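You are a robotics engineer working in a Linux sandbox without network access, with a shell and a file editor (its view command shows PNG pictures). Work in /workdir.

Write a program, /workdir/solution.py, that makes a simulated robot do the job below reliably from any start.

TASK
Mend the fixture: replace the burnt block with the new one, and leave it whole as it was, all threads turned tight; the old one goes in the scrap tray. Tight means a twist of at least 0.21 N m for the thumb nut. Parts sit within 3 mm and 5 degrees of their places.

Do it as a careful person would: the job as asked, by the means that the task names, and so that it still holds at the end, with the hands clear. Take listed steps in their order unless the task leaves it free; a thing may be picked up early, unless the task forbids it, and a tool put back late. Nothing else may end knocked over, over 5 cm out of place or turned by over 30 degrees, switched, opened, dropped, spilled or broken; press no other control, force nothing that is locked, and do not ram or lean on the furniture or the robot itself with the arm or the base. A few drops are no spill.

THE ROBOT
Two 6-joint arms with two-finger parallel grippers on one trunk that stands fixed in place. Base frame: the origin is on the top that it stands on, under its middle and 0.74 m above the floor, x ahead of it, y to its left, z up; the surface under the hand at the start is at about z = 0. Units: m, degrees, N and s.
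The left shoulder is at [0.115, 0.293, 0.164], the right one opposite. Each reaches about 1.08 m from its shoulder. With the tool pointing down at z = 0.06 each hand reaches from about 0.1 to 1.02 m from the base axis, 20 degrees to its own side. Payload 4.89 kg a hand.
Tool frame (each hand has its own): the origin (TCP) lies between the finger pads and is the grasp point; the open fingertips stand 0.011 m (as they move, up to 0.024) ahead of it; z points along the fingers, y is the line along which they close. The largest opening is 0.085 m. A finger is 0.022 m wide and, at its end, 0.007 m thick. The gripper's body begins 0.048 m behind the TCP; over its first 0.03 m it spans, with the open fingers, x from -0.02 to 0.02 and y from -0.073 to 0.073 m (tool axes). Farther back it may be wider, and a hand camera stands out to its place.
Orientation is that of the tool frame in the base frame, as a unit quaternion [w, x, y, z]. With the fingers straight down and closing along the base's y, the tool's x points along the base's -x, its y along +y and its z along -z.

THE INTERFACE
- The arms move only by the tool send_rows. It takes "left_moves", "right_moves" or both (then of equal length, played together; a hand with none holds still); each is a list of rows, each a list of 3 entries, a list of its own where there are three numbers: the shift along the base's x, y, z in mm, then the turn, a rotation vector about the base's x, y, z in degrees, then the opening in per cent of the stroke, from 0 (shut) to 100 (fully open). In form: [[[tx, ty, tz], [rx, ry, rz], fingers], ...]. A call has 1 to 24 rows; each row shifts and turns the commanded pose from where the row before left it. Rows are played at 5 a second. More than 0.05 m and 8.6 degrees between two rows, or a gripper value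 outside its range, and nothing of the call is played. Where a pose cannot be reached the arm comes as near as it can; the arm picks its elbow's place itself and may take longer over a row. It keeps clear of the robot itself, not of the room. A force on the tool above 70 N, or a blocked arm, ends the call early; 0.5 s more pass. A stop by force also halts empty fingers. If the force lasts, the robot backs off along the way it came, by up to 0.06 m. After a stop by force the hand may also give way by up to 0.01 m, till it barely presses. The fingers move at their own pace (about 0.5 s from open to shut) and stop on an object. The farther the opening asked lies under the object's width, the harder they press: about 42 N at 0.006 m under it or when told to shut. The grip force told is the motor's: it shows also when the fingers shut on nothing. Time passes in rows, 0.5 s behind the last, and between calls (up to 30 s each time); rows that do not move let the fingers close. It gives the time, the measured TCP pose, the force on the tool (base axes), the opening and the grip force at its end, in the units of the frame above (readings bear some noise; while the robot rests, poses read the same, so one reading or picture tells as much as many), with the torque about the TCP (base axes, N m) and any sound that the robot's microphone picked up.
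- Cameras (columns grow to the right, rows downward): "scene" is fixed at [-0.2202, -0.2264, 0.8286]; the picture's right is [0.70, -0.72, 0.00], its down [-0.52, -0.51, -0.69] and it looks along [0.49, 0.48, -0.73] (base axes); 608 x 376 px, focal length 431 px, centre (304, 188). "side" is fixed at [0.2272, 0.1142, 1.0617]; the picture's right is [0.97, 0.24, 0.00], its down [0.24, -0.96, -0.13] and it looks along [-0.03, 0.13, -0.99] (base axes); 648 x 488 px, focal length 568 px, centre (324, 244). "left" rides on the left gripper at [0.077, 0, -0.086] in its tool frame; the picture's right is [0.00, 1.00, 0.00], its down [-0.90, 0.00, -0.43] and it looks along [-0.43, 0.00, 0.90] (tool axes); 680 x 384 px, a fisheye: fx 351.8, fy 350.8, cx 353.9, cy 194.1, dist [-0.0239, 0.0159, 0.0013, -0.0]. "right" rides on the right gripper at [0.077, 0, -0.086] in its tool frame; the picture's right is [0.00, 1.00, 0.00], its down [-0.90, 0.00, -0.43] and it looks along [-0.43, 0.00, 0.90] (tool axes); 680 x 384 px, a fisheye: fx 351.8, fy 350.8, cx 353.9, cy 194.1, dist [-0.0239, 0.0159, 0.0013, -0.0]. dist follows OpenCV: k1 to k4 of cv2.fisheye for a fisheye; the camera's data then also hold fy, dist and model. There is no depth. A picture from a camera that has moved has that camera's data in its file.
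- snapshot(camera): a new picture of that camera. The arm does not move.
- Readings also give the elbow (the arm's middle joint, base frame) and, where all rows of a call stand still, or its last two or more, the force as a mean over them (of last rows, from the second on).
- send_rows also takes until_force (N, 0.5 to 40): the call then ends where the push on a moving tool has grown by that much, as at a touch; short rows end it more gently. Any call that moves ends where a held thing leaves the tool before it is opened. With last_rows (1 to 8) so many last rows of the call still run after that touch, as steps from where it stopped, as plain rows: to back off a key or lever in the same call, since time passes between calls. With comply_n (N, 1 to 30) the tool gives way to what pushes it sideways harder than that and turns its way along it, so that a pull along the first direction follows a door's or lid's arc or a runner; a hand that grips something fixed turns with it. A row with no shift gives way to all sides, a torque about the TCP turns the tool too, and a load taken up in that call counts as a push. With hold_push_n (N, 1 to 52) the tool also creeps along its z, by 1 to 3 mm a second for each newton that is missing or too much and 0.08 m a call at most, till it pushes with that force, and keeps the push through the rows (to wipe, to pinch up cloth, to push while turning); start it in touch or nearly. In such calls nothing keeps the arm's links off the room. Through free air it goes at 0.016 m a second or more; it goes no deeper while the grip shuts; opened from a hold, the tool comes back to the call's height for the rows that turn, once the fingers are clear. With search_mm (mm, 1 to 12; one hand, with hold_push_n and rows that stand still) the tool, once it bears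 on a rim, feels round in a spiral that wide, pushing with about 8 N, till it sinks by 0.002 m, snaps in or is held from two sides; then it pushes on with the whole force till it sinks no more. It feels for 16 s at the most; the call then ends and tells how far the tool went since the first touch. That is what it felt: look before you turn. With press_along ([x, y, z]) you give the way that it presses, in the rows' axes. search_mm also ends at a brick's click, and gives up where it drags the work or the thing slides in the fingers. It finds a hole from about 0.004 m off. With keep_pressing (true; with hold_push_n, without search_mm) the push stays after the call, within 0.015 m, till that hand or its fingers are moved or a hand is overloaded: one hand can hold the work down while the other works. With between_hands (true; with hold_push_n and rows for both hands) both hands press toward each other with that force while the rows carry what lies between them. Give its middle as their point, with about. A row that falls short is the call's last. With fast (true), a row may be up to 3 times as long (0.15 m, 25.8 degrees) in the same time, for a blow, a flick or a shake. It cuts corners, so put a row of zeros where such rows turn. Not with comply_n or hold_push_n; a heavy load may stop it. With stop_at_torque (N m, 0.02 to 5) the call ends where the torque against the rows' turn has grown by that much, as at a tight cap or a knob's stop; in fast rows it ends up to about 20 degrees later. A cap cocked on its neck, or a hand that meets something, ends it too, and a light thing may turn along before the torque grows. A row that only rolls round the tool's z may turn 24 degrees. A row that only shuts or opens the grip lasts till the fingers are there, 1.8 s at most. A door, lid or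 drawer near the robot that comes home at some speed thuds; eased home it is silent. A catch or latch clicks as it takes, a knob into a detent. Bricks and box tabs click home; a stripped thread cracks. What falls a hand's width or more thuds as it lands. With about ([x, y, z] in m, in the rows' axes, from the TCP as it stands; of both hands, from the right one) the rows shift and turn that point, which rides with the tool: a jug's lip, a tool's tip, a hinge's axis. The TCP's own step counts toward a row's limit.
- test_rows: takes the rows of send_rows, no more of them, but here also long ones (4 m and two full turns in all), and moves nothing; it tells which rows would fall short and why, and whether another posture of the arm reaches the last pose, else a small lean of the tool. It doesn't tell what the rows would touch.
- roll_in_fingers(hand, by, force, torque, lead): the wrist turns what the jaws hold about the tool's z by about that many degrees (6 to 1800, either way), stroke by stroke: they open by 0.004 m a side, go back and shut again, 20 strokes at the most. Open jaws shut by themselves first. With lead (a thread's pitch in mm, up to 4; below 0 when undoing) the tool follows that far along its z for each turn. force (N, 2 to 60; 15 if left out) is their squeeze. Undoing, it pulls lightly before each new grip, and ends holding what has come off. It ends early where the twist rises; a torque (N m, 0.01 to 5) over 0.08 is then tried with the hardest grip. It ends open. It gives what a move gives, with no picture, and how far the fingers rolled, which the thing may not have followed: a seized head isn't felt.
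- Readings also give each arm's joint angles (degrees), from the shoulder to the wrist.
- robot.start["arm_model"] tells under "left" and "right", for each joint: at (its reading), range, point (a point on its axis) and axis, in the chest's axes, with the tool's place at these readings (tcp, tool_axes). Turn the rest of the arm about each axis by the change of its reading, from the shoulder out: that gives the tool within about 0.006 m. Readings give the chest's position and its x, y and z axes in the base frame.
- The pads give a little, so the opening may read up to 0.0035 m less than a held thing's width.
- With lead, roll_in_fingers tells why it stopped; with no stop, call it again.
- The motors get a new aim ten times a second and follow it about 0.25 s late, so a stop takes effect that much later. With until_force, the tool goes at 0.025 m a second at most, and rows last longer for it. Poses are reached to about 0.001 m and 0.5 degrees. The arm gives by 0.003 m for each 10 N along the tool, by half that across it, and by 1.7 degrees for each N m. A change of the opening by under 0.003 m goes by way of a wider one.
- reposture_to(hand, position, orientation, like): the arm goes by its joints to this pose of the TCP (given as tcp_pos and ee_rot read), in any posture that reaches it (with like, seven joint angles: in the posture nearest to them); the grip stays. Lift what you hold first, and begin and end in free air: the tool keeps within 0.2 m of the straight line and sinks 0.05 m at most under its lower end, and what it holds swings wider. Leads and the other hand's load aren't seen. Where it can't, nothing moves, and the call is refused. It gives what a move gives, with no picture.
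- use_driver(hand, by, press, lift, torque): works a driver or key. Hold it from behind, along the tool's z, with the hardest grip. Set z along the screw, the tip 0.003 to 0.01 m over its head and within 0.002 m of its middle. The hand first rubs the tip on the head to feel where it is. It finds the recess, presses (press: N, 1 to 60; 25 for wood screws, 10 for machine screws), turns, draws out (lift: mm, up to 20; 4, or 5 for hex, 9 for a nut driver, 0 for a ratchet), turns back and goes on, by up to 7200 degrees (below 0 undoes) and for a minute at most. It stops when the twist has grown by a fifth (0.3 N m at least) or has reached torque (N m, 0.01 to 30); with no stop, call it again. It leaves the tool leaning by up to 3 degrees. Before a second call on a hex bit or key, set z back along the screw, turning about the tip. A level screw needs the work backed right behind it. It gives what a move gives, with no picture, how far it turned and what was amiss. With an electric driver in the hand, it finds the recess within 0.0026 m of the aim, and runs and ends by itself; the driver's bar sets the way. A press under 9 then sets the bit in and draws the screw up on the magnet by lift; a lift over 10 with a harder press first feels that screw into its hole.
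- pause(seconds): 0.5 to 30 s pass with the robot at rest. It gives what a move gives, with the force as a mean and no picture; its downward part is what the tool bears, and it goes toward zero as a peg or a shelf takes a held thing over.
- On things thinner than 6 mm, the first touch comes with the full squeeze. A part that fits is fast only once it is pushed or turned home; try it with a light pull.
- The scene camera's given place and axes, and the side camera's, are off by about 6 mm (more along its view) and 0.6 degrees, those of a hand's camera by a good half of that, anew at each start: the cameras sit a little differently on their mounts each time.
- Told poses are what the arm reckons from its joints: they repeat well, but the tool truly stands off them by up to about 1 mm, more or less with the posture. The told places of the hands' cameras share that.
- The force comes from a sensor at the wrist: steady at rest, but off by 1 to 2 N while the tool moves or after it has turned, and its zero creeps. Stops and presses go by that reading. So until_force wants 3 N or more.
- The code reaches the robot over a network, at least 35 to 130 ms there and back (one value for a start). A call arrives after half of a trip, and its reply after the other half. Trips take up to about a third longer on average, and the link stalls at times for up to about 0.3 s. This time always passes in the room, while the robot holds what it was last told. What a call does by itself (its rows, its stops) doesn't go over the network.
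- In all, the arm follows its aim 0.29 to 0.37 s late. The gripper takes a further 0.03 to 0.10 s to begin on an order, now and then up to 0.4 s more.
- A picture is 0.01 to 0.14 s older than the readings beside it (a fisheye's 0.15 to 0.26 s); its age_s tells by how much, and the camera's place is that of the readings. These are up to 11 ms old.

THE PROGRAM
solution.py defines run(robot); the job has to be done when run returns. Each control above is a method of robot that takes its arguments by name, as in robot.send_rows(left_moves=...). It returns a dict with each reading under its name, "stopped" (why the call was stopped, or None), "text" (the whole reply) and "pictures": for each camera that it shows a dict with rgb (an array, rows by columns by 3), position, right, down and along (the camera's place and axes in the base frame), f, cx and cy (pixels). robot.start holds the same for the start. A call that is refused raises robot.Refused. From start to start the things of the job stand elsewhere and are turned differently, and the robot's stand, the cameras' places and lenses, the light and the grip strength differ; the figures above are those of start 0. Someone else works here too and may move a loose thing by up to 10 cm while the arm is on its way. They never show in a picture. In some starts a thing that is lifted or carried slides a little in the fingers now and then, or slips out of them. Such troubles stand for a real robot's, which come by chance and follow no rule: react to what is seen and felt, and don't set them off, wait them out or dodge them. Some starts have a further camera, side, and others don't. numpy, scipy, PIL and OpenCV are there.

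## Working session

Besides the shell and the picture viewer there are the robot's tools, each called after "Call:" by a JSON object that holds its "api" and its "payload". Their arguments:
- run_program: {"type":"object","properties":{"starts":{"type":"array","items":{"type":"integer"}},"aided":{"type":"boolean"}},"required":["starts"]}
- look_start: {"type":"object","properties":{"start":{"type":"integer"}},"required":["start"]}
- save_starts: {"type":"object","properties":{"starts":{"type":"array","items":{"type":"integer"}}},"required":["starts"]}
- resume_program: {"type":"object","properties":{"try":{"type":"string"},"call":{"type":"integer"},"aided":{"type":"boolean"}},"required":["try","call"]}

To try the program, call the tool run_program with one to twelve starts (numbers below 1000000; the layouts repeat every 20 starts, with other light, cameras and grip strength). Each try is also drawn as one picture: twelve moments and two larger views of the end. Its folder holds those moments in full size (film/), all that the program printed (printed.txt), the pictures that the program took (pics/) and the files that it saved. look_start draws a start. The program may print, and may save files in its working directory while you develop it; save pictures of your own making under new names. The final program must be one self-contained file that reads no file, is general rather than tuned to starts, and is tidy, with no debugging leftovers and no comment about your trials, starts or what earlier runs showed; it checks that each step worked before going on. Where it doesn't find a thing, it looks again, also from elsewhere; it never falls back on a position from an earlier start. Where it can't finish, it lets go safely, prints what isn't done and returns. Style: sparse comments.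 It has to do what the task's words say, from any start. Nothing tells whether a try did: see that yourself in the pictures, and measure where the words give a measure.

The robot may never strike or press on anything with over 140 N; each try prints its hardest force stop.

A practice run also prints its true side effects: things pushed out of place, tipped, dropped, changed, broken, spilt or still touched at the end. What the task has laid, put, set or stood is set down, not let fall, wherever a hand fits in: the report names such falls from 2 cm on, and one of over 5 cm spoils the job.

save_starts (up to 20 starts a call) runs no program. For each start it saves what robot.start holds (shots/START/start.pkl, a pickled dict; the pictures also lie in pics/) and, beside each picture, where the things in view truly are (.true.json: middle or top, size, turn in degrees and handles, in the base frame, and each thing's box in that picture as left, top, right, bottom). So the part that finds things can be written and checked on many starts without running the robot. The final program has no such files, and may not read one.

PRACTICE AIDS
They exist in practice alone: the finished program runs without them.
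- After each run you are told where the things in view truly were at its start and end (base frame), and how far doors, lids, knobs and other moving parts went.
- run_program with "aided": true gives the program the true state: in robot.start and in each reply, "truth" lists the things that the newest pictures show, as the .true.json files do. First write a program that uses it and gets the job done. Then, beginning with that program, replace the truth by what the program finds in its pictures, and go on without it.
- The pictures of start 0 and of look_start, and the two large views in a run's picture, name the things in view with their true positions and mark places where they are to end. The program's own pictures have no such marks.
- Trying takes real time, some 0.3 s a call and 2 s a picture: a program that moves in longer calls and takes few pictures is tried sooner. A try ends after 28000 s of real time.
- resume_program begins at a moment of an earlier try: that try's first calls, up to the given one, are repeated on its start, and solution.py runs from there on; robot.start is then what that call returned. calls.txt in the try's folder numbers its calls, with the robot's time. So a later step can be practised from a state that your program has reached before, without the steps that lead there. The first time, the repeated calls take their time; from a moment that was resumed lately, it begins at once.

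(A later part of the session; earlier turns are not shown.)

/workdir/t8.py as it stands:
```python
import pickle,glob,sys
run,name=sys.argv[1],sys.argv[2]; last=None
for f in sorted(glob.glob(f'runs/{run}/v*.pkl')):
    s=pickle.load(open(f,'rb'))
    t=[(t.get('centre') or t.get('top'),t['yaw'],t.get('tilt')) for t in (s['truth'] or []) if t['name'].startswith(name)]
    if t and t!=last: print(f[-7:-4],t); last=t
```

Call:
{"api": "run_program", "payload": {"starts": [25,26,28,32,56,61], "aided": true}}

```text
start 25: the program ran to its end; ended at 1091 s after 699 calls; force stops 0; side effects: head worn was dropped, not set down; picture: runs/015_start25/film.png
truly, at the start (base frame, m): new block middle [0.368, -0.073, 0.012], turned 11.0 degrees; guide plate middle [0.29, 0.05, 0.045], turned -90.0 degrees; nest frame middle [0.29, 0.05, 0.055], turned -90.0 degrees; thumb nut middle [0.29, 0.108, 0.068], turned -90.0 degrees; thumb nut middle [0.29, -0.008, 0.068], turned -90.0 degrees; burnt block middle [0.29, 0.05, 0.034], turned -90.0 degrees; head scrap top [0.236, -0.145, 0.004], turned 72.0 degrees; fixture leaflet middle [0.529, -0.018, 0.133], turned -95.0 degrees; scrap tray middle [0.236, -0.145, 0.013], turned 72.0 degrees
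truly, at the end (base frame, m): new block middle [0.373, -0.081, 0.012], turned 4.0 degrees; guide plate middle [0.33, 0.301, 0.005], turned -90.0 degrees; nest frame middle [0.19, 0.05, 0.005], turned -90.0 degrees; thumb nut middle [0.359, 0.181, 0.008], turned -59.0 degrees; thumb nut middle [0.343, -0.25, 0.008], turned -125.0 degrees; burnt block middle [0.227, -0.173, 0.016], turned 9.0 degrees; head scrap top [0.233, -0.147, 0.004], turned 72.0 degrees
breakaway [0.05, 0.05, 0.05, 0.05, 0.04, 0.06, 0.07, 0.05, 0.04, 0.06, 0.06, 0.05, 0.05, 0.04]
Setback with the thumb nut: injected: the held thing left the tool
Setback with the thumb nut: the thumb nut slipped out of the fingers
Setback with the guide plate: the guide plate slipped out of the fingers
Setback with the burnt block: injected: the held thing left the tool
Setback with the burnt block: the fingers did not close on the burnt block
Setback with the burnt block: the fingers did not close on the burnt block
Setback with the burnt block: the fingers did not close on the burnt block
Setback with the burnt block: the fingers did not close on the burnt block
Setback with the burnt block: the fingers met something on the way to the burnt block
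Setback with the burnt block: the fingers met something on the way to the burnt block
Setback with the burnt block: the fingers met something on the way to the burnt block
Setback with the burnt block: the fingers met something on the way to the burnt block
Setback with the burnt block: the fingers did not close on the burnt block
Setback with the burnt block: the fingers did not close on the burnt block
Setback with the burnt block: injected: the held thing left the tool
Setback with the burnt block: injected: the held thing left the tool
Stopped: burnt block: injected: the held thing left the tool. Not done: scrap the burnt block; find the pocket's key; fit the new block; fit the guide plate; fit the nest frame; tighten a thumb nut; tighten a thumb nut; check the fixture.

start 26: the program ran to its end; ended at 953 s after 785 calls; force stops 0; side effects: none; picture: runs/015_start26/film.png
truly, at the start (base frame, m): new block middle [0.387, -0.143, 0.012], turned 20.0 degrees; guide plate middle [0.29, 0.05, 0.045], turned -90.0 degrees; nest frame middle [0.29, 0.05, 0.055], turned -90.0 degrees; thumb nut middle [0.29, 0.108, 0.068], turned -90.0 degrees; thumb nut middle [0.29, -0.008, 0.068], turned -90.0 degrees; burnt block middle [0.29, 0.05, 0.034], turned -90.0 degrees; head scrap top [0.18, -0.16, 0.004], turned -79.0 degrees; fixture leaflet middle [0.563, 0.123, 0.133], turned -105.0 degrees
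truly, at the end (base frame, m): new block middle [0.387, -0.143, 0.012], turned 20.0 degrees; guide plate middle [0.405, 0.22, 0.005], turned -90.0 degrees; nest frame middle [0.19, 0.05, 0.005], turned -90.0 degrees; thumb nut middle [0.324, 0.204, 0.008], turned -59.0 degrees; thumb nut middle [0.288, -0.106, 0.008], turned -23.0 degrees; burnt block middle [0.18, -0.16, 0.016], turned -124.0 degrees; head scrap top [0.18, -0.16, 0.004], turned -79.0 degrees
breakaway [0.06, 0.05, 0.05, 0.05, 0.05, 0.02, 0.06, 0.04, 0.05, 0.03, 0.04, 0.05, 0.04, 0.02]
Setback with the burnt block: the scrap tray is not to be seen within reach
Setback with the burnt block: the scrap tray is not to be seen within reach
Setback with the burnt block: the scrap tray is not to be seen within reach
Setback with the burnt block: the scrap tray is not to be seen within reach
Setback with the burnt block: the scrap tray is not to be seen within reach
Setback with the burnt block: the scrap tray is not to be seen within reach
Setback with the burnt block: the scrap tray is not to be seen within reach
Setback with the burnt block: the scrap tray is not to be seen within reach
Stopped: burnt block: the scrap tray is not to be seen within reach. Not done: scrap the burnt block; find the pocket's key; fit the new block; fit the guide plate; fit the nest frame; tighten a thumb nut; tighten a thumb nut; check the fixture.

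start 28: the program ran to its end; ended at 933 s after 791 calls; force stops 0; side effects: none; picture: runs/015_start28/film.png
truly, at the start (base frame, m): new block middle [0.393, 0.171, 0.012], turned 177.0 degrees; guide plate middle [0.29, 0.1, 0.045], turned -90.0 degrees; nest frame middle [0.29, 0.1, 0.055], turned -90.0 degrees; thumb nut middle [0.29, 0.158, 0.068], turned -90.0 degrees; thumb nut middle [0.29, 0.042, 0.068], turned -90.0 degrees; burnt block middle [0.29, 0.1, 0.034], turned -90.0 degrees; head scrap top [0.211, -0.073, 0.004], turned 132.0 degrees; fixture leaflet middle [0.552, 0.185, 0.133], turned -89.0 degrees; scrap tray middle [0.211, -0.073, 0.013], turned 132.0 degrees
truly, at the end (base frame, m): new block middle [0.393, 0.171, 0.012], turned 177.0 degrees; guide plate middle [0.19, 0.096, 0.005], turned -90.0 degrees; nest frame middle [0.36, -0.08, 0.005], turned -90.0 degrees; thumb nut middle [0.339, 0.261, 0.008], turned -139.0 degrees; thumb nut middle [0.386, 0.041, 0.008], turned -64.0 degrees; burnt block middle [0.211, -0.073, 0.016], turned -137.0 degrees; head scrap top [0.211, -0.073, 0.004], turned 132.0 degrees
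breakaway [0.05, 0.03, 0.04, 0.04, 0.05, 0.04, 0.01, -0.01, 0.02, 0.02, 0.01, 0.0, -0.03, -0.01]
Setback with the thumb nut: injected: the held thing left the tool
Setback with the thumb nut: there is no clear way for the hand
Setback with the burnt block: the scrap tray is not to be seen within reach
Setback with the burnt block: the scrap tray is not to be seen within reach
Setback with the burnt block: the scrap tray is not to be seen within reach
Setback with the burnt block: the scrap tray is not to be seen within reach
Setback with the burnt block: the scrap tray is not to be seen within reach
Setback with the burnt block: the scrap tray is not to be seen within reach
Setback with the burnt block: the scrap tray is not to be seen within reach
Setback with the burnt block: the scrap tray is not to be seen within reach
Stopped: burnt block: the scrap tray is not to be seen within reach. Not done: scrap the burnt block; find the pocket's key; fit the new block; fit the guide plate; fit the nest frame; tighten a thumb nut; tighten a thumb nut; check the fixture.

start 32: the program ran to its end; ended at 925 s after 726 calls; force stops 0; side effects: none; picture: runs/015_start32/film.png
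truly, at the start (base frame, m): new block middle [0.331, -0.017, 0.012], turned 27.0 degrees; guide plate middle [0.34, 0.15, 0.045], turned -90.0 degrees; nest frame middle [0.34, 0.15, 0.055], turned -90.0 degrees; thumb nut middle [0.34, 0.208, 0.068], turned -90.0 degrees; thumb nut middle [0.34, 0.092, 0.068], turned -90.0 degrees; burnt block middle [0.34, 0.15, 0.034], turned -90.0 degrees; head scrap top [0.368, -0.181, 0.004], turned -98.0 degrees; fixture leaflet middle [0.554, 0.15, 0.133], turned -76.0 degrees; scrap tray middle [0.368, -0.181, 0.013], turned -98.0 degrees
truly, at the end (base frame, m): new block middle [0.331, -0.017, 0.012], turned 27.0 degrees; guide plate middle [0.325, 0.405, 0.005], turned -90.0 degrees; nest frame middle [0.24, 0.04, 0.005], turned -90.0 degrees; thumb nut middle [0.332, 0.285, 0.008], turned 37.0 degrees; thumb nut middle [0.195, 0.153, 0.008], turned 171.0 degrees; burnt block middle [0.368, -0.182, 0.016], turned -143.0 degrees; head scrap top [0.368, -0.181, 0.004], turned -98.0 degrees
breakaway [0.05, 0.02, 0.01, 0.02, 0.01, 0.01, 0.02, 0.04, 0.04, 0.04, 0.0, 0.03, 0.02, 0.01]
Setback with the thumb nut: stopped in row 23 (right hand): the held thing left the tool; the commanded pose is now the measured one
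Setback with the thumb nut: injected: the held thing left the tool
Setback with the burnt block: the scrap tray is not to be seen within reach
Setback with the burnt block: the scrap tray is not to be seen within reach
Setback with the burnt block: the scrap tray is not to be seen within reach
Setback with the burnt block: the scrap tray is not to be seen within reach
Setback with the burnt block: the scrap tray is not to be seen within reach
Setback with the burnt block: the scrap tray is not to be seen within reach
Setback with the burnt block: the scrap tray is not to be seen within reach
Setback with the burnt block: the scrap tray is not to be seen within reach
Stopped: burnt block: the scrap tray is not to be seen within reach. Not done: scrap the burnt block; find the pocket's key; fit the new block; fit the guide plate; fit the nest frame; tighten a thumb nut; tighten a thumb nut; check the fixture.

start 56: the program ran to its end; ended at 1211 s after 879 calls; force stops 0; side effects: none; picture: runs/015_start56/film.png
truly, at the start (base frame, m): new block middle [0.152, 0.053, 0.012], turned 170.0 degrees; guide plate middle [0.29, 0.15, 0.045], turned -90.0 degrees; nest frame middle [0.29, 0.15, 0.055], turned -90.0 degrees; thumb nut middle [0.29, 0.208, 0.068], turned -90.0 degrees; thumb nut middle [0.29, 0.092, 0.068], turned -90.0 degrees; burnt block middle [0.29, 0.15, 0.034], turned -90.0 degrees; head scrap top [0.334, -0.105, 0.004], turned -103.0 degrees; fixture leaflet middle [0.492, 0.28, 0.133], turned -85.0 degrees; scrap tray middle [0.334, -0.105, 0.013], turned -103.0 degrees
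truly, at the end (base frame, m): new block middle [0.115, 0.051, 0.012], turned 163.0 degrees; guide plate middle [0.46, -0.05, 0.005], turned -90.0 degrees; nest frame middle [0.308, 0.41, 0.005], turned -90.0 degrees; thumb nut middle [0.362, 0.017, 0.008], turned -137.0 degrees; thumb nut middle [0.224, -0.049, 0.008], turned -160.0 degrees; burnt block middle [0.335, -0.103, 0.016], turned -148.0 degrees; head scrap top [0.334, -0.105, 0.004], turned -103.0 degrees
breakaway [0.07, 0.0, 0.05, 0.07, -0.02, 0.05, 0.03, 0.0, 0.03, 0.0, 0.04, 0.03, 0.02, 0.01]
Setback with the thumb nut: injected: the held thing left the tool
Setback with the thumb nut: stopped in row 22 (right hand): the held thing left the tool; the commanded pose is now the measured one
Setback with the thumb nut: injected: the held thing left the tool
Setback with the burnt block: injected: the held thing left the tool
Setback with the burnt block: the scrap tray is not to be seen within reach
Setback with the burnt block: the scrap tray is not to be seen within reach
Setback with the burnt block: the scrap tray is not to be seen within reach
Setback with the burnt block: the scrap tray is not to be seen within reach
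Setback with the burnt block: the scrap tray is not to be seen within reach
Setback with the burnt block: the scrap tray is not to be seen within reach
Setback with the burnt block: the scrap tray is not to be seen within reach
Setback with the burnt block: the scrap tray is not to be seen within reach
Stopped: burnt block: the scrap tray is not to be seen within reach. Not done: scrap the burnt block; find the pocket's key; fit the new block; fit the guide plate; fit the nest frame; tighten a thumb nut; tighten a thumb nut; check the fixture.

start 61: the program ran to its end; ended at 455 s after 511 calls; force stops 0; side effects: none; picture: runs/015_start61/film.png
truly, at the start (base frame, m): new block middle [0.311, -0.014, 0.012], turned 54.0 degrees; guide plate middle [0.29, 0.15, 0.045], turned -90.0 degrees; nest frame middle [0.29, 0.15, 0.055], turned -90.0 degrees; thumb nut middle [0.29, 0.208, 0.068], turned -90.0 degrees; thumb nut middle [0.29, 0.092, 0.068], turned -90.0 degrees; burnt block middle [0.29, 0.15, 0.034], turned -90.0 degrees; head scrap top [0.217, -0.173, 0.004], turned 166.0 degrees; fixture leaflet middle [0.53, 0.053, 0.133], turned -104.0 degrees; scrap tray middle [0.217, -0.173, 0.013], turned 166.0 degrees
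truly, at the end (base frame, m): new block middle [0.311, -0.014, 0.012], turned 54.0 degrees; guide plate middle [0.29, 0.15, 0.045], turned -90.0 degrees; nest frame middle [0.29, 0.15, 0.055], turned -90.0 degrees; thumb nut middle [0.251, 0.504, 0.014], turned 143.0 degrees; thumb nut middle [0.29, 0.092, 0.068], turned -90.0 degrees; burnt block middle [0.29, 0.15, 0.034], turned -90.0 degrees; head scrap top [0.217, -0.173, 0.004], turned 166.0 degrees
breakaway [0.07, -0.03, 0.08, -0.03, -0.03, 0.02, 0.03, 0.01, 0.07, 0.05, 0.06, 0.01, 0.03, 0.03]
Setback with the thumb nut: injected: the held thing left the tool
Setback with the thumb nut: the thumb nut is not to be seen within reach
Setback with the thumb nut: the fingers did not close on the thumb nut
Setback with the thumb nut: the arm fell short
Setback with the thumb nut: the arm fell short
Setback with the thumb nut: the arm fell short
Setback with the thumb nut: the arm fell short
Setback with the thumb nut: the arm fell short
Setback with the thumb nut: the arm fell short
Setback with the thumb nut: the arm fell short
Setback with the thumb nut: the arm fell short
Setback with the thumb nut: the arm fell short
Setback with the thumb nut: the arm fell short
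Setback with the thumb nut: the arm fell short
Setback with the thumb nut: the arm fell short
Stopped: thumb nut: the arm fell short. Not done: lay the thumb nut aside; lay the thumb nut aside; lay the nest frame aside; lay the thumb nut aside; lay the thumb nut aside; lay the guide plate aside; scrap the burnt block; find the pocket's key; fit the new block; fit the guide plate; fit the nest frame; tighten a thumb nut; tighten a thumb nut; check the fixture.
```

```bash
cd /workdir && grep "try scrap\|locate scrap" runs/015_start26/log.txt | head -8 | cut -c1-140; echo; grep "INJECT\|TRUTH\|STEP\|change\| hold \|set_down\|lowered" runs/015_start25/log.txt | grep -v "\. c" | cut -c1-130 | grep -A24 "scrap the"; echo;  grep "INJECT\|TRUTH\|STEP\|change\| hold \|set_down\|lowered" runs/015_start61/log.txt | grep -v "\. c" | cut -c1-130 | tail -12; grep "\. c\|EXTRA" runs/015_start61/log.txt | tail -42 | head -22 | cut -c1-200
```

```text
374 try scrap tray [186.2 -159.9 0.0 y-79.5 t0.0] [179.9 -159.6 -0.1 y-79.0 t0.0] 0.97
374 locate scrap tray [179.9 -159.6 -0.1 y-79.0 t0.0]
385 try scrap tray [179.9 -159.6 -0.1 y-79.0 t0.0] [179.6 -160.5 -0.1 y-78.9 t0.0] 0.87
385 try scrap tray [180.0 -160.4 0.0 y-78.9 t0.0] [179.6 -160.5 -0.1 y-78.9 t0.0] 0.87
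385 try scrap tray [180.0 -160.4 0.0 y-78.9 t0.0] [179.6 -160.5 -0.1 y-78.9 t0.0] 0.87
385 locate scrap tray None
420 try scrap tray [168.2 -165.3 0.0 y-169.1 t0.0] [172.6 -166.3 -0.0 y-168.8 t0.0] 0.75
420 try scrap tray [181.7 -159.8 0.0 y-78.8 t0.0] [178.8 -160.4 -0.1 y-78.8 t0.0] 0.86

502 STEP scrap the burnt block
511 hold burnt block [-0.5 -0.0 -32.5 y0.0 t0.1] [90. 0. 0.] 29.90
516 INJECT burnt block [279. 15. 116.]
547 TRUTH burnt block True err [ 0. -0. -0.] tilt 90 90 [0.374, 0.041, 0.015]
582 TRUTH burnt block True err [ 0. 1. -0.] tilt 90 90 [0.371, 0.041, 0.015]
618 TRUTH burnt block True err [ 0. 0. -0.] tilt 90 90 [0.369, 0.042, 0.015]
654 TRUTH burnt block True err [-0. -0. -0.] tilt 90 90 [0.367, 0.043, 0.015]
690 TRUTH burnt block True err [1. 0. 0.] tilt 90 90 [0.364, 0.043, 0.015]
724 TRUTH burnt block True err [ 1. 0. -0.] tilt 90 90 [0.364, 0.043, 0.015]
757 TRUTH burnt block True err [1. 0. 0.] tilt 90 90 [0.364, 0.043, 0.015]
784 TRUTH burnt block True err [1. 0. 0.] tilt 90 90 [0.364, 0.043, 0.015]
818 TRUTH burnt block True err [ 1. 0. -0.] tilt 90 90 [0.364, 0.043, 0.015]
838 hold burnt block [-9.6 -0.0 -18.7 y-89.7 t90.0] [-10. 0. 0.] 43.90
847 set_down burnt block True -0.40 [-10. 0. -25.]
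864 TRUTH burnt block True err [-0. 1. 0.] tilt 90 90 [0.357, -0.147, 0.015]
896 TRUTH burnt block True err [ 0. 0. -0.] tilt 90 90 [0.354, -0.146, 0.015]
933 TRUTH burnt block True err [-0. 1. 0.] tilt 90 90 [0.352, -0.146, 0.015]
947 hold burnt block [-5.6 6.3 -22.3 y-116.7 t68.9] [32. -0. 30.] 42.20
963 set_down burnt block True -0.80 [-193. -40. 0.]
979 TRUTH burnt block True err [-1. 1. 0.] tilt 89 90 [0.364, -0.31, 0.015]
995 hold burnt block [7.9 0.0 -21.4 y90.1 t64.5] [-54. -0. -25.] 43.90
1005 set_down burnt block True 2.30 [-54. 0. 62.]
1023 TRUTH burnt block True err [0. 1. 0.] tilt 0 0 [0.366, -0.326, 0.012]
1035 hold burnt block [0.5 0.0 -34.1 y0.0 t0.2] [36. 0. 0.] 29.90
1042 INJECT burnt block [ 234. -143. 115.]

128 hold thumb nut [0.8 0.0 -27.9 y0.0 t0.1] [45. 0. 0.] 27.60
207 INJECT thumb nut [302. 231. 111.]
221 TRUTH thumb nut False err [ 12. 138. -38.] tilt 0 0 [0.29, 0.092, 0.068]
228 TRUTH thumb nut False err [-0. -3. 0.] tilt 0 180 [0.274, 0.533, 0.008]
249 TRUTH thumb nut False err [ 9. -99. -36.] tilt 0 0 [0.29, 0.092, 0.068]
278 change left (0.4, 0.1, 0.6)
305 TRUTH thumb nut False err [ 12. 138. -38.] tilt 0 0 [0.29, 0.092, 0.068]
328 TRUTH thumb nut True err [0. 1. 1.] tilt 179 180 [0.274, 0.533, 0.008]
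342 hold thumb nut [3.3 -0.0 -12.9 y-101.1 t155.7] [-66. 0. -25.] 29.20
356 set_down thumb nut True -0.80 [81. 0. 62.]
371 TRUTH thumb nut True err [1. 1. 0.] tilt 87 90 [0.259, 0.486, 0.014]
401 TRUTH thumb nut True err [ 1. 0. -1.] tilt 91 90 [0.251, 0.504, 0.014]
392 . c400 l  [260. 483.7 83.9] j -57.40 -157.00 F [1.1, 1.9, 0.9] Tz -0.02 w 84.80 g 0.00 
394 . c404 l  [258.6 483.4 84.7] j -57.60 -117.30 F [0.8, 2.5, -0.8] Tz 0.02 w 84.80 g 0.00 
398 . c410 l  [290.6 433.2 123.4] j -38.50 16.80 F [-1.8, 5.1, -8.2] Tz 0.18 w 84.80 g 0.00 
401 . c414 l  [259.4 483.9 83.5] j -57.60 63.00 F [-1.7, 6.6, -10.9] Tz 0.24 w 84.80 g 0.00 
407 . c417 l  [261.4 499.6 67.9] j -64.20 25.00 F [-2.8, 5.3, -10.3] Tz 0.26 w 84.80 g 0.10 
409 . c418 l {'until_force': 15} [261.2 499. 107.6] j -64.20 25.10 F [0.4, 0.0, -0.5] Tz -0.01 w 84.80 g 0.10 
410 . c419 l  [261.2 499.1 107.5] j -64.20 25.10 F [0.3, 0.0, -0.2] Tz -0.02 w 84.80 g 0.20 
412 . c424 l  [271.2 484.8 112.9] j -60.40 65.40 F [0.1, 0.9, -1.4] Tz 0.02 w 84.80 g 0.10 
414 . c425 l {'until_force': 15} [270.9 484.8 116.4] j -60.50 65.20 F [0.2, 0.2, 0.3] Tz -0.03 w 84.80 g 0.00 
415 . c426 l  [271. 484.8 116.5] j -60.50 65.20 F [0.3, -0.2, 0.1] Tz -0.03 w 84.80 g 0.10 
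416 . c432 l  [271. 484.8 116.5] j -60.50 65.20 F [0.1, 0.1, 0.1] Tz -0.01 w 84.80 g 0.00 
417 . c433 l {'until_force': 15} [271. 484.8 116.5] j -60.50 65.20 F [0.2, -0.2, -0.3] Tz 0.00 w 84.80 g 0.10 
418 . c434 l  [271. 484.8 116.5] j -60.50 65.20 F [0.0, -0.2, -0.2] Tz 0.01 w 84.80 g 0.10 
419 . c440 l  [271. 484.8 116.5] j -60.50 65.20 F [0.1, -0.1, -0.3] Tz 0.00 w 84.80 g 0.00 
420 . c441 l {'until_force': 15} [271. 484.8 116.5] j -60.50 65.20 F [-0.2, -0.2, -0.1] Tz 0.00 w 84.80 g 0.00 
421 . c442 l  [271. 484.8 116.5] j -60.50 65.20 F [-0.4, -0.1, 0.0] Tz 0.01 w 84.80 g 0.10 
423 . c448 l  [271. 484.8 116.5] j -60.50 65.20 F [-0.3, 0.0, 0.3] Tz 0.02 w 84.80 g 0.00 
424 . c449 l {'until_force': 15} [271. 484.8 116.5] j -60.50 65.20 F [-0.2, 0.1, -0.1] Tz 0.00 w 84.80 g 0.00 
425 . c450 l  [271. 484.8 116.5] j -60.50 65.20 F [-0.3, -0.1, -0.3] Tz 0.00 w 84.80 g 0.00 
426 . c456 l  [271. 484.8 116.5] j -60.50 65.20 F [-0.6, -0.1, -0.1] Tz 0.01 w 84.80 g 0.00 
427 . c457 l {'until_force': 15} [271. 484.8 116.5] j -60.50 65.20 F [0.0, 0.0, -0.1] Tz 0.00 w 84.80 g 0.00 
428 . c458 l  [271. 484.8 116.5] j -60.50 65.20 F [0.0, -0.1, -0.2] Tz 0.00 w 84.80 g 0.10 
```

```bash
cd /workdir && python t8.py 015_start56 "new block" | head -8; python t8.py 015_start25 "new block" | head; grep "INJECT\|TRUTH\|STEP\|change\| hold \|set_down\|lowered\|left the" runs/015_start56/log.txt | cut -c1-130 | sed -n 6,30p;  grep "INJECT\|TRUTH\|STEP\|change\| hold \|set_down\|lowered\|left the" runs/015_start28/log.txt | cut -c1-130 | sed -n 7,18p
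```

```text
001 [([0.152, 0.053, 0.012], 170.0, 0)]
038 [([0.115, 0.05, 0.012], 162.0, 0)]
050 [([0.115, 0.051, 0.012], 163.0, 0)]
001 [([0.368, -0.073, 0.012], 11.0, 0)]
023 [([0.373, -0.081, 0.012], 4.0, 0)]
122 STEP lay the thumb nut aside
130 hold thumb nut [0.7 -0.0 -26.8 y-0.0 t0.1] [45. 0. 0.] 28.10
193 . c128 r {'until_force': 4} [291.5 208.3 94.4] j 58.20 -166.80 F [-0.4, -0.2, -0.4] Tz 0.04 w 27.60 g 43.00 stopped in row 4 (
209 INJECT thumb nut [295. 218. 111.]
224 TRUTH thumb nut True err [1. 0. 0.] tilt 0 0 [0.29, 0.208, 0.075]
254 hold thumb nut [-0.3 -0.0 -26.5 y-0.0 t0.0] [83. 0. 0.] 27.60
257 . c164 r {'until_force': 4} [291.5 208.3 92.4] j 58.20 -159.80 F [0.7, -1.3, 0.8] Tz 0.01 w 27.60 g 43.10 stopped in row 3 (ri
274 . c171 r  [329.2 309.2 111.2] j 59.90 0.00 F [0.2, 0.8, -0.6] Tz -0.01 w 11.50 g 0.00 stopped in row 22 (right hand): the held
316 TRUTH thumb nut True err [ 2. -0. -0.] tilt 90 90 [0.38, 0.186, 0.014]
336 hold thumb nut [-5.4 -8.6 -20.7 y179.9 t75.9] [180. 0. 30.] 16.10
350 . c210 r {'until_force': 4} [360.2 15.7 27. ] j 25.70 -42.10 F [0.1, 0.1, 0.9] Tz -0.01 w 16.10 g 43.10 stopped in row 13 (rig
350 set_down thumb nut True 0.20 [60. 40. 0.]
368 TRUTH thumb nut True err [1. 0. 0.] tilt 0 0 [0.362, 0.017, 0.008]
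368 STEP lay the thumb nut aside
390 hold thumb nut [-0.5 0.0 -27.1 y0.0 t0.3] [63. 0. 0.] 27.60
456 . c262 r {'until_force': 4} [291.1 91.9 93.5] j 51.90 -146.50 F [-0.2, -0.8, -0.7] Tz 0.00 w 27.60 g 43.00 stopped in row 3 (r
472 INJECT thumb nut [280. 82. 112.]
505 TRUTH thumb nut True err [1. 0. 1.] tilt 180 180 [0.182, 0.038, 0.008]
522 hold thumb nut [2.2 -0.0 -13.5 y-6.7 t154.7] [ 52. -0. -25.] 29.50
536 . c308 r {'until_force': 4} [201.1 -20.4 23. ] j 78.10 -137.90 F [0.3, -0.3, -0.9] Tz 0.02 w 29.50 g 42.70 stopped in row 14 (
536 set_down thumb nut True -0.80 [196. 0. 62.]
552 TRUTH thumb nut True err [ 1. 0. -0.] tilt 90 90 [0.22, -0.018, 0.014]
572 hold thumb nut [9.8 -0.0 -23.2 y75.2 t65.2] [196. -0. -25.] 27.60
585 . c336 r {'until_force': 4} [214.2 -37.3 21.3] j 74.60 -37.70 F [-0.3, 0.3, 1.9] Tz 0.02 w 27.60 g 42.70 stopped in row 14 (ri
585 set_down thumb nut True 1.10 [133. 0. 62.]
121 hold thumb nut [0.9 0.1 -26.2 y-0.0 t0.4] [45. 0. 0.] 27.50
184 . c128 r {'until_force': 4} [290.1 158.1 93.8] j 55.90 -169.20 F [0.4, 0.4, 0.3] Tz 0.03 w 27.50 g 42.20 stopped in row 3 (rig
199 INJECT thumb nut [306. 177. 112.]
229 TRUTH thumb nut True err [0. 0. 1.] tilt 179 180 [0.316, 0.233, 0.008]
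248 hold thumb nut [1.8 0.0 -12.3 y-138.9 t155.6] [-51. -1. -25.] 29.60
263 . c197 r {'until_force': 4} [337.4 263. 26.8] j 41.00 128.80 F [0.2, 0.0, 0.2] Tz 0.03 w 29.60 g 41.60 stopped in row 12 (righ
263 set_down thumb nut True 3.60 [-70. 0. 62.]
265 change left (0.4, 0.1, 0.6)
293 TRUTH thumb nut True err [ 0. -1. 0.] tilt 0 0 [0.339, 0.261, 0.008]
293 STEP lay the thumb nut aside
293 change right (0.44, 0.31, 0.58)
322 hold thumb nut [-0.5 0.0 -26.8 y-0.0 t0.1] [63. 0. 0.] 28.00
```

```bash
cd /workdir && cat build.sh && wc -l src/* && cat src/b_arm.py
```

```text
#!/bin/bash
cd /workdir
if [ "$1" = final ]; then cat src/[a-d]_*.py | grep -v '# dev$' > solution.py; else cat src/[a-d]_*.py src/z_dev.py $2 > solution.py; fi
python -c "import solution" && wc -l solution.py
  510 src/a_vision.py
  213 src/b_arm.py
  273 src/c_bench.py
  837 src/d_job.py
   52 src/z_dev.py
 1885 total


# ---------------------------------------------------------------- arms

class Setback(Exception):
    """A step went wrong and may be tried again."""


class OutOfReach(Setback):
    """The working hand has no clear way to where it is needed."""


class Unfinished(Exception):
    """The job cannot go on."""


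def hand_pose(stance):
    """A stance is x, y, z, an unwrapped yaw, and the lean about the hand's own x and y."""
    return flat(*stance[:4]) @ pose(turn=(stance[4], stance[5], 0))


def stance_of(matrix, near):
    yaw = near + wrap(yaw_of(matrix) - near)
    lean = Rotation.from_matrix((flat(yaw=-yaw) @ matrix)[:3, :3]).as_rotvec(degrees=True)
    return np.r_[matrix[:3, 3], yaw, lean[:2]]


def upright(x, y, z, yaw):
    return np.array([x, y, z, yaw, 0.0, 0.0])


def at_z(stance, z):
    return np.r_[stance[:2], z, stance[3:]]


def raised(stance, by):
    return at_z(stance, stance[2] + by)


def stances_along(path):
    steps = [np.linspace(a, b, 2 + int(norm((b - a)[:3]) / 0.012 + norm((b - a)[3:]) / 8))[1:]
             for a, b in zip(path, path[1:])]
    return np.concatenate([path[:1], *steps])


class Arm:
    STROKE = 0.085

    def __init__(self, robot, side):
        self.robot, self.side = robot, side
        self.sign = 1 if side == 'left' else -1
        self.reading = robot.start
        self.opening = self.STROKE
        self.trim = np.zeros(9)
        self.fixture = None
        self.pivot = np.array(robot.start['arm_model'][side]['point'][0][:2])
        # Rows move the commanded pose, which is never told: aim estimates it, doubt is its variance.
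        self.aim, self.doubt = self.stance, np.ones(6)

    def read(self, name):
        return self.reading[f'{self.side}_{name}']

    @property
    def hand(self):
        w, x, y, z = self.read('ee_rot')
        matrix = pose(self.read('tcp_pos'))
        matrix[:3, :3] = Rotation.from_quat([x, y, z, w]).as_matrix() * (-1, 1, -1)
        return matrix

    @property
    def middle_yaw(self):
        """The yaw at which the wrist is in the middle of its range."""
        return -self.sign * self.read('joint angles')[0]

    @property
    def stance(self):
        return stance_of(self.hand, self.middle_yaw + self.sign * self.read('joint angles')[6])

    @property
    def width(self):
        return self.read('width')

    def rest(self, count=1):
        return [[[0, 0, 0], [0, 0, 0], float(100 * self.opening / self.STROKE)]] * count

    def rows(self, path, step, turn):
        rows = []
        for here, there in zip([self.aim, *path], path):
            change = there - here
            only_rolls = norm(np.delete(change, 3)) < 1e-9
            limit = turn if only_rolls or step > 0.05 else min(turn, 8.4)
            count = int(np.ceil(max(norm(change[:3]) / step,
                                    (abs(change[3]) + norm(change[4:])) / limit)))
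            poses = [hand_pose(here + change * i / max(count, 1)) for i in range(count + 1)]
            for a, b in zip(poses, poses[1:]):
                spin = Rotation.from_matrix((b @ inv(a))[:3, :3]).as_rotvec(degrees=True)
                rows.append([((b - a)[:3, 3] * 1000).tolist(), spin.tolist(), self.rest()[0][2]])
            if norm(change[:3]) > 0.004:
                rows += self.rest()
        return rows or self.rest()

    def play(self, rows, **options):
        """Plays any number of rows; gives the reason if they were stopped."""
        for first in range(0, len(rows), 24):
            moves = {f'{self.side}_moves': rows[first:first + 24]}
            self.reading = self.robot.send_rows(**moves, **options)
            if self.reading['stopped']:
                return self.reading['stopped']
        return None

    def rebase(self, axes=slice(None)):
        self.aim[axes], self.doubt[axes] = self.stance[axes], 20

    def follow(self, path, step=0.04, turn=23.9, **options):
        stopped = self.play(self.rows(path, step, turn), **options)
        self.aim = np.array(path[-1], float)
        if stopped:
            self.rebase()
        return stopped

    def move(self, *path, step=0.04):
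        """Moves through free air."""
        stopped = self.follow(path, step)
        error = self.stance - self.aim
        if stopped or norm(error[:3]) > 0.008 or norm(error[3:]) > 5:
            self.rebase()
            raise Setback(stopped or 'the arm fell short')
        gain = self.doubt / (self.doubt + 1)
        self.aim += gain * error
        self.doubt = gain + 0.03

    def feel(self, goal, force, step=0.004):
        """Goes straight up or down to a stance; tells whether a touch stopped it."""
        touched = self.play(self.rows([at_z(goal, self.aim[2]), goal], step, 8), until_force=force)
        self.aim = np.array(goal, float)
        if touched:
            self.rebase(slice(None) if 'left the tool' in touched else 2)
        return bool(touched)

    def roll(self, by, turn=23.9, **options):
        """Rolls the wrist; gives how far it got and whether it was stopped."""
        before = self.stance[3]
        stopped = self.follow([self.aim + upright(0, 0, 0, by)], turn=turn, **options)
        return abs(self.stance[3] - before), bool(stopped)

    def twist(self, by=0.0):
        """Rolls a little, comes to rest and gives the torque about the vertical."""
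        goal = self.aim + upright(0, 0, 0, by)
        self.play(self.rows([goal], 0.04, 8) + self.rest(2))
        self.aim = goal
        return self.read('ft_torque')[2]

    def search(self, width_mm):
        self.play(self.rest(5), hold_push_n=8, search_mm=width_mm)
        self.rebase()

    def fingers(self, opening, rows=1):
        self.opening = opening
        if self.play(self.rest(rows)):
            self.rebase()

    def test(self, *path):
        """Whether the whole path is in reach, and whether at least its end is."""
        rows = self.rows(path, 1.0, 120)
        try:
            text = self.robot.test_rows(**{f'{self.side}_moves': rows})['text']
        except self.robot.Refused:
            return False, True
        if 'every row is in reach' in text:
            return True, True
        short = re.findall(r'\d+', text.split('(')[0])
        return False, str(len(rows)) not in short and 'no clear posture' not in text

    def reaches(self, *path):
        return self.test(*path)[0]

    def wrist(self, stance):
        """Points round the wrist's three joints, which swing low when the hand leans."""
        hand = hand_pose(stance)
        last = carry(hand, (0, 0, 0.242))
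        x, y = last[:2] - self.pivot
        pan = np.arctan2(y, x) + self.sign * np.arcsin(0.134 / max(np.hypot(x, y), 0.134))
        across = np.array([-np.sin(pan), np.cos(pan), 0])
        back = np.cross(hand[:3, 2], across)
        middle = last + 0.1 * back / norm(back)
        ball = np.r_[at_height(circle(0.055, count=6), -0.02), [(0, 0, -0.06)]]
        return np.r_[last + ball, middle + ball, middle + 0.127 * self.sign * across + ball]

    def upper_arm(self):
        """Points along the upper arm, which stands out sideways from the arm's base."""
        aside = -0.138 * self.sign * flat(yaw=self.middle_yaw)[:3, 1]
        return np.linspace((*self.pivot, 0.164), self.read('elbow'), 12) + aside

    def look(self):
        picture = self.robot.snapshot(camera=self.side)['pictures'][self.side]
        return View(picture, self.hand, self.width, self.trim)


def hand_body(width):
    """Points on the underside of the fingers, the gripper and its camera."""
    tip, inner = -finger_reach(width), width / 2
    tiers = [(0.011, (inner, inner + 0.007), tip), (0.011, (inner + 0.014,), tip + 0.012),
             (0.02, (inner + 0.01, inner + 0.03), tip + 0.038), (0.02, (0.05, 0.075), 0.033),
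             (0.02, (0, 0.025), 0.048)]
    points = [(x * half, side * y, z) for half, ys, z in tiers
              for x, side, y in product((-1, 0, 1), (-1, 1), ys)]
    camera = product(np.linspace(-0.105, -0.045, 4), np.linspace(-0.04, 0.04, 5), (0.06,))
    return np.r_[points, list(camera), at_height(circle(0.045), 0.076), at_height(circle(0.045), 0.15)]


def gripping_body(width, gap):
    """The hand's points both before and after it closes on this width."""
    return np.r_[hand_body(width), hand_body(width + gap)]
```

```bash
cd /workdir && cat src/c_bench.py
```

```text
# ---------------------------------------------------------------- the bench

HALF_BENCH, SHOULDER, PAD_DEPTH = (0.45, 0.7), (0.08, 0.31), 0.018


class Part:
    """A loose thing. It is gripped across its y, with the TCP grip_z above its foot."""

    def __init__(self, name, shape, colour, seat=None, grip_z=0.0, gap=0.0):
        self.name, self.shape, self.colour, self.seat = name, shape, colour, seat
        self.grip_z, self.gap = grip_z, gap
        self.place = None
        self.untouched = self.upset = self.dropped = False
        self.missed = []

    @property
    def middle(self):
        return carry(self.place, self.shape.middle)

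    @property
    def xy(self):
        return self.middle[:2]

    @property
    def z(self):
        return self.place[2, 3]

    @property
    def top(self):
        return carry(self.place, self.shape.bulk)[:, 2].max()

    @property
    def level(self):
        return tilt_of(self.place) < (2 if self.shape.is_plate else 4)

    def least_turned(self, place):
        """Of the poses that look like this one, the nearest to how the part lay before."""
        if place[2, 2] < 0:
            place = place @ pose(2 * self.shape.middle, (180, 0, 0))
        turn = yaw_of(self.place) - yaw_of(place)
        return place @ flat(yaw=turn if self.shape is NUT else turn - wrap(turn, 180))

    def extent(self, hand):
        """Where on their closing line the fingers meet the part, or the rail beside its window."""
        pieces = [carry(inv(hand) @ self.place, piece) for piece in (self.shape.hull, *self.shape.rails)]
        piece = min(pieces, key=lambda points: norm(points.mean(axis=0) + (0, 0, PAD_DEPTH)))
        return piece[:, 1].min(), piece[:, 1].max()

    def span(self, stance):
        return np.ptp(self.extent(hand_pose(stance)))


class Bench:
    """Where things were last seen, and where the mat is bare."""
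    CELL = 0.005
    GRID = np.stack(np.meshgrid(np.arange(0, 0.75, CELL), np.arange(-0.6, 0.6, CELL), [0],
                                indexing='ij'), axis=-1)[:, :, 0]

    def __init__(self):
        self.nuts = [Part('thumb nut', NUT, 'brass', flat(x, 0, NUT_Z), 0.027, 0.014)
                     for x in (STUD_X, -STUD_X)]
        self.frame = Part('nest frame', FRAME, 'blue', flat(z=FRAME_Z), 0.0228, 0.018)
        self.guide = Part('guide plate', GUIDE, 'white', flat(z=GUIDE_Z), 0.0228, 0.018)
        self.burnt = Part('burnt block', BLOCK, 'charred', flat(z=BLOCK_Z), 0.0325, 0.014)
        self.new = Part('new block', BLOCK, 'orange', flat(z=BLOCK_Z), 0.0325, 0.014)
        self.tray = Part('scrap tray', TRAY, 'red')
        self.parts = [*self.nuts, self.frame, self.guide, self.burnt, self.new, self.tray]
        self.fixture = self.leaflet = None
        self.bare = np.zeros(self.GRID.shape[:2], bool)

    def is_on_bench(self, xy):
        """The fixture is bolted to the middle of the bench; till it is found, only what is near counts."""
        if self.fixture is None:
            return (abs(xy - (0.38, 0)) < (0.36, 0.55)).all()
        return (abs(xy - self.fixture[:2, 3]) < HALF_BENCH).all()

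    def solids(self, skip=None):
        solids = [carry(part.place, points) for part in self.parts
                  if part is not skip and part.place is not None
                  for points in (TRAY_SOLIDS if part is self.tray else [part.shape.bulk])]
        if self.fixture is not None:
            solids += [carry(self.fixture, points) for points in FIXTURE_SOLIDS]
        return solids

    def tops(self, points, margin, skip=None):
        """The height of whatever stands within the margin round each point."""
        tops = np.zeros(len(points))
        if self.fixture is not None:
            in_wall = (points[:, :2] - self.fixture[:2, 3] > HALF_BENCH).any(axis=1)
            tops[in_wall] = 2.0
        for solid in self.solids(skip):
            middle, length, width, yaw = bounding_box(solid)
            x, y, _ = abs(carry(inv(flat(*middle, 0, yaw)), points)).T
            inside = (x < length / 2 + margin) & (y < width / 2 + margin)
            tops = np.maximum(tops, inside * solid[:, 2].max())
        if self.leaflet is not None:
            depth, half, height = LEAFLET[3]
            x, y, _ = carry(inv(self.leaflet), points).T
            slope = np.clip((x + margin + 0.008) / depth, 0, 1) * (height + 0.01)
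            tops = np.maximum(tops, slope * (abs(y) < half + margin + 0.015) * (x < 0.22 + margin))
        return tops

    def map_mat(self, view, skip=None):
        cells = view.index(view.project(self.GRID))
        distance = norm(self.GRID[..., :2] - view.camera[:2, 3], axis=2)
        seen = ~view.blind[cells] & (distance < 1.7 * view.camera[2, 3])
        hidden = self.leaflet_mask(view)
        for solid in self.solids(skip):
            hidden |= view.cover(solid)
        hidden = ndimage.maximum_filter(hidden | view.blind, 31)
        self.bare[seen & ~hidden[cells]] = False
        self.bare |= seen & view.mask('mat')[cells]

    def leaflet_mask(self, view):
        if self.leaflet is None:
            return np.zeros(view.size, bool)
        return view.cover_flat(carry(self.leaflet, LEAFLET))

    def free_spots(self, part, length, width, yaw):
        """Spots on the bare mat with room for this footprint and the open fingers, nearest first."""
        points = self.GRID.reshape(-1, 3)
        clear = (self.tops(points, 0.004, part) == 0).reshape(self.bare.shape)
        free = clear & ndimage.binary_closing(self.bare) & (self.GRID[..., 0] > 0.08)
        offsets = spread(0.12, self.CELL)
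        local = carry(flat(yaw=-yaw), np.stack(np.meshgrid(offsets, offsets, [0], indexing='ij'), -1))
        room = (max(length / 2 + 0.02, 0.045), width / 2 + 0.032)
        footprint = (abs(local[:, :, 0, :2]) <= room).all(axis=2)
        spots = self.GRID[ndimage.binary_erosion(free, footprint)][:, :2]
        cost = norm(spots - part.xy, axis=1) + 1.5 * np.maximum(0.22 - spots[:, 0], 0)
        cost += 2 * np.maximum(self.tops(at_height(spots, 0), 0.09, part) - 0.08, 0)
        cost += 6 * np.maximum(0.25 - norm(abs(spots) - SHOULDER, axis=1), 0)
        chosen = []
        for spot in spots[np.argsort(cost)]:
            if all(norm(spot - other) > 0.035 for other in chosen):
                chosen.append(spot)
            if len(chosen) == 12:
                break
        return chosen

    def find_leaflet(self, views):
        sheets, feet = {}, []
        for view in views:
            for outline in patches(view.mask('paper'), 500):
                ground = view.on_plane(outline, 0)
                nearest = ground[norm(ground, axis=1).argmin()]
                if cv2.contourArea(np.float32(ground)) > 0.025 and nearest[0] > 0.2 and abs(nearest[1]) < 0.5:
                    sheets[view] = filled([cv2.convexHull(outline)], view.size) & ~view.mask('mat')
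                    feet.append(nearest)
                    break
        if not feet:
            return None
        x, y = np.median(feet, axis=0)
        guesses = [flat(x + 0.02, y + shift) for shift in (-0.2, 0, 0.2)]
        for stride in (0.06, 0.02):
            place, overlap = overlay(sheets, lambda view, at: view.cover_flat(carry(at, LEAFLET)),
                                     guesses, stride)
            guesses = [place]
        note('leaflet', place, overlap)  # dev
        return place if overlap > 0.4 else None

    def outlined(self, view, part, z=None):
        """Poses that fit patches of the part's colour, with their overlap, best first."""
        shape, found = part.shape, []
        mask = view.mask(part.colour) & ~self.leaflet_mask(view)
        for twin in self.parts:
            if twin is not part and twin.colour == part.colour:
                mask &= ~ndimage.maximum_filter(view.cover(carry(twin.place, shape.hull)), 5)
        for outline in patches(mask)[:12]:
            foot = self.ground_under(view, outline.mean(axis=0), part) if z is None else z
            middle, length, width, yaw = bounding_box(view.on_plane(outline, foot + shape.middle[2]))
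            fits = 0.35 < length / shape.length < 1.9 and 0.35 < width / shape.width < 2.2
            if fits and self.is_on_bench(middle):
                turns = (0,) if shape is NUT or length > 1.7 * shape.width else (0, 45, 90, 135)
                found.append(overlay({view: filled([cv2.convexHull(outline)], view.size)},
                                     lambda _, at: view.cover(carry(at, shape.hull)),
                                     [flat(*middle, foot, yaw + turn) for turn in turns],
                                     shape.width / 4))
        return sorted(found, key=lambda entry: -entry[1])

    def ground_under(self, view, pixel, part):
        """The height at which a part rests if its middle shows at this pixel."""
        if part is self.tray:
            return 0.0
        for z in np.arange(0.078, 0.002, -0.002):
            spot = at_height(view.on_plane([pixel], z + part.shape.high / 2), 0)
            if self.in_tray(spot[0]):
                if z <= TRAY_FLOOR + 0.001:
                    return TRAY_FLOOR
            elif abs(self.tops(spot, 0, part)[0] - z) < 0.0015:
                return self.tops(spot, 0, part)[0]
        return 0.0

    def in_tray(self, point, margin=0.0):
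        return (self.tray.place is not None and
                depth_in(TRAY.outline, carry(inv(self.tray.place), point)[:2]) > margin)

    def is_taken(self, middle, part):
        """Whether another small part is known to be at this spot."""
        return any(other is not part and other.place is not None and norm(other.middle - middle) < 0.012
                   for other in (*self.nuts, self.burnt, self.new) if not part.shape.is_plate)

    def confirm(self, view, part, guess):
        """The part's exact pose near a guess, and how well the picture bears it out."""
        shape, aloft = part.shape, guess[2, 3] > 0.008
        turns = (0,) if shape is NUT else spread(3, 1.5)
        if shape is BLOCK:
            turns = np.r_[spread(9, 3), spread(9, 3) + 180]
        rises = np.arange(-0.002, 0.011, 0.002) if aloft else (0,)
        shifts = list(product(spread(0.005, 0.001), spread(0.005, 0.001), rises))
        edges = shape.edges
        if shape is BLOCK and norm((guess - self.fixture)[:2, 3]) < 0.01:
            edges = edges[edges[:, 0, 2] > RIM_Z - BLOCK_Z]
        place = sweep(view, edges, [guess @ flat(yaw=turn) for turn in turns], shifts)
        spin = 0 if shape is NUT else 3
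        play = (0.002, 0.002, 0.002, 1, 1, spin) if aloft else (0.002, 0.002, 0.0001, 0, 0, spin)
        place, support = refine(view, edges, place, play)
        return place, min(support + 0.15, self.colour_share(view, part, place))

    @staticmethod
    def colour_share(view, part, place):
        spots = view.index(view.project(carry(place, part.shape.face)))
        return view.mask(part.colour)[spots].sum() / max((~view.blind[spots]).sum(), 0.3 * len(spots[0]))

    def recognise(self, view, part, best_score=0.62):
        """The part's pose in a close view, or None."""
        def guesses():
            yield part.place
            if part.seat is not None and norm((self.fixture @ part.seat)[:2, 3] - part.xy) < 0.06:
                yield self.fixture @ part.seat
            for z in (None, 0.0):
                yield from (place for place, overlap in self.outlined(view, part, z) if overlap > 0.5)

        if part.untouched and self.colour_share(view, part, self.fixture @ part.seat) > 0.8:
            return self.fixture @ part.seat
        best = None
        for guess in guesses():
            place, score = self.confirm(view, part, guess)
            note(f'  try {part.name}', guess, place, score)  # dev
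            if score > best_score and not self.is_taken(carry(place, part.shape.middle), part):
                best, best_score = place, score
            if best_score > 0.85:
                break
        return best if best is None or part is self.new else part.least_turned(best)

    def triangulate(self, views, part):
        """The pose of a part that may lie any way up, from views all round it, or None."""
        shape, found = part.shape, []
        masks = [filled(patches(view.mask(part.colour)), view.size) for view in views]
        unprinted = [mask & ~self.leaflet_mask(view) for view, mask in zip(views, masks)]
        middles = [middle for middle in likely_middles(views, unprinted, shape, part.xy)
                   if not self.is_taken(middle, part)]
        for middle in middles[:3]:
            place, support = fit_freely(views, shape, fit_silhouettes(views, masks, shape, middle))
            covers = [view.cover(carry(place, shape.hull)) & ~view.blind for view in views]
            share = np.sum(np.logical_and(covers, masks)) / max(np.sum(covers), 1)
            note('  lump', np.round(middle * 1000), place, support, share)  # dev
            if support > 0.5 and share > 0.55 and carry(place, shape.hull)[:, 2].min() > -0.004:
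                found.append((support + share, part.least_turned(place) if shape.is_plate else place))
        return max(found, key=lambda entry: entry[0], default=(0, None))[1]

    def off_seat(self, part):
        """The part's distance from its seat: sideways, in height and in degrees."""
        error = inv(self.fixture @ part.seat) @ part.place
        turn = 0 if part.shape is NUT else wrap(yaw_of(error), 360 if part is self.new else 180)
        return norm(error[:2, 3]), abs(error[2, 3]), max(abs(turn), tilt_of(error))

    def seated(self, part):
        return all(np.less(self.off_seat(part), (0.0025, 0.0025, 4)))

    def on_stud(self, nut):
        return nut.level and self.off_seat(nut)[0] < 0.003 and nut.z > NUT_Z - 0.004
```

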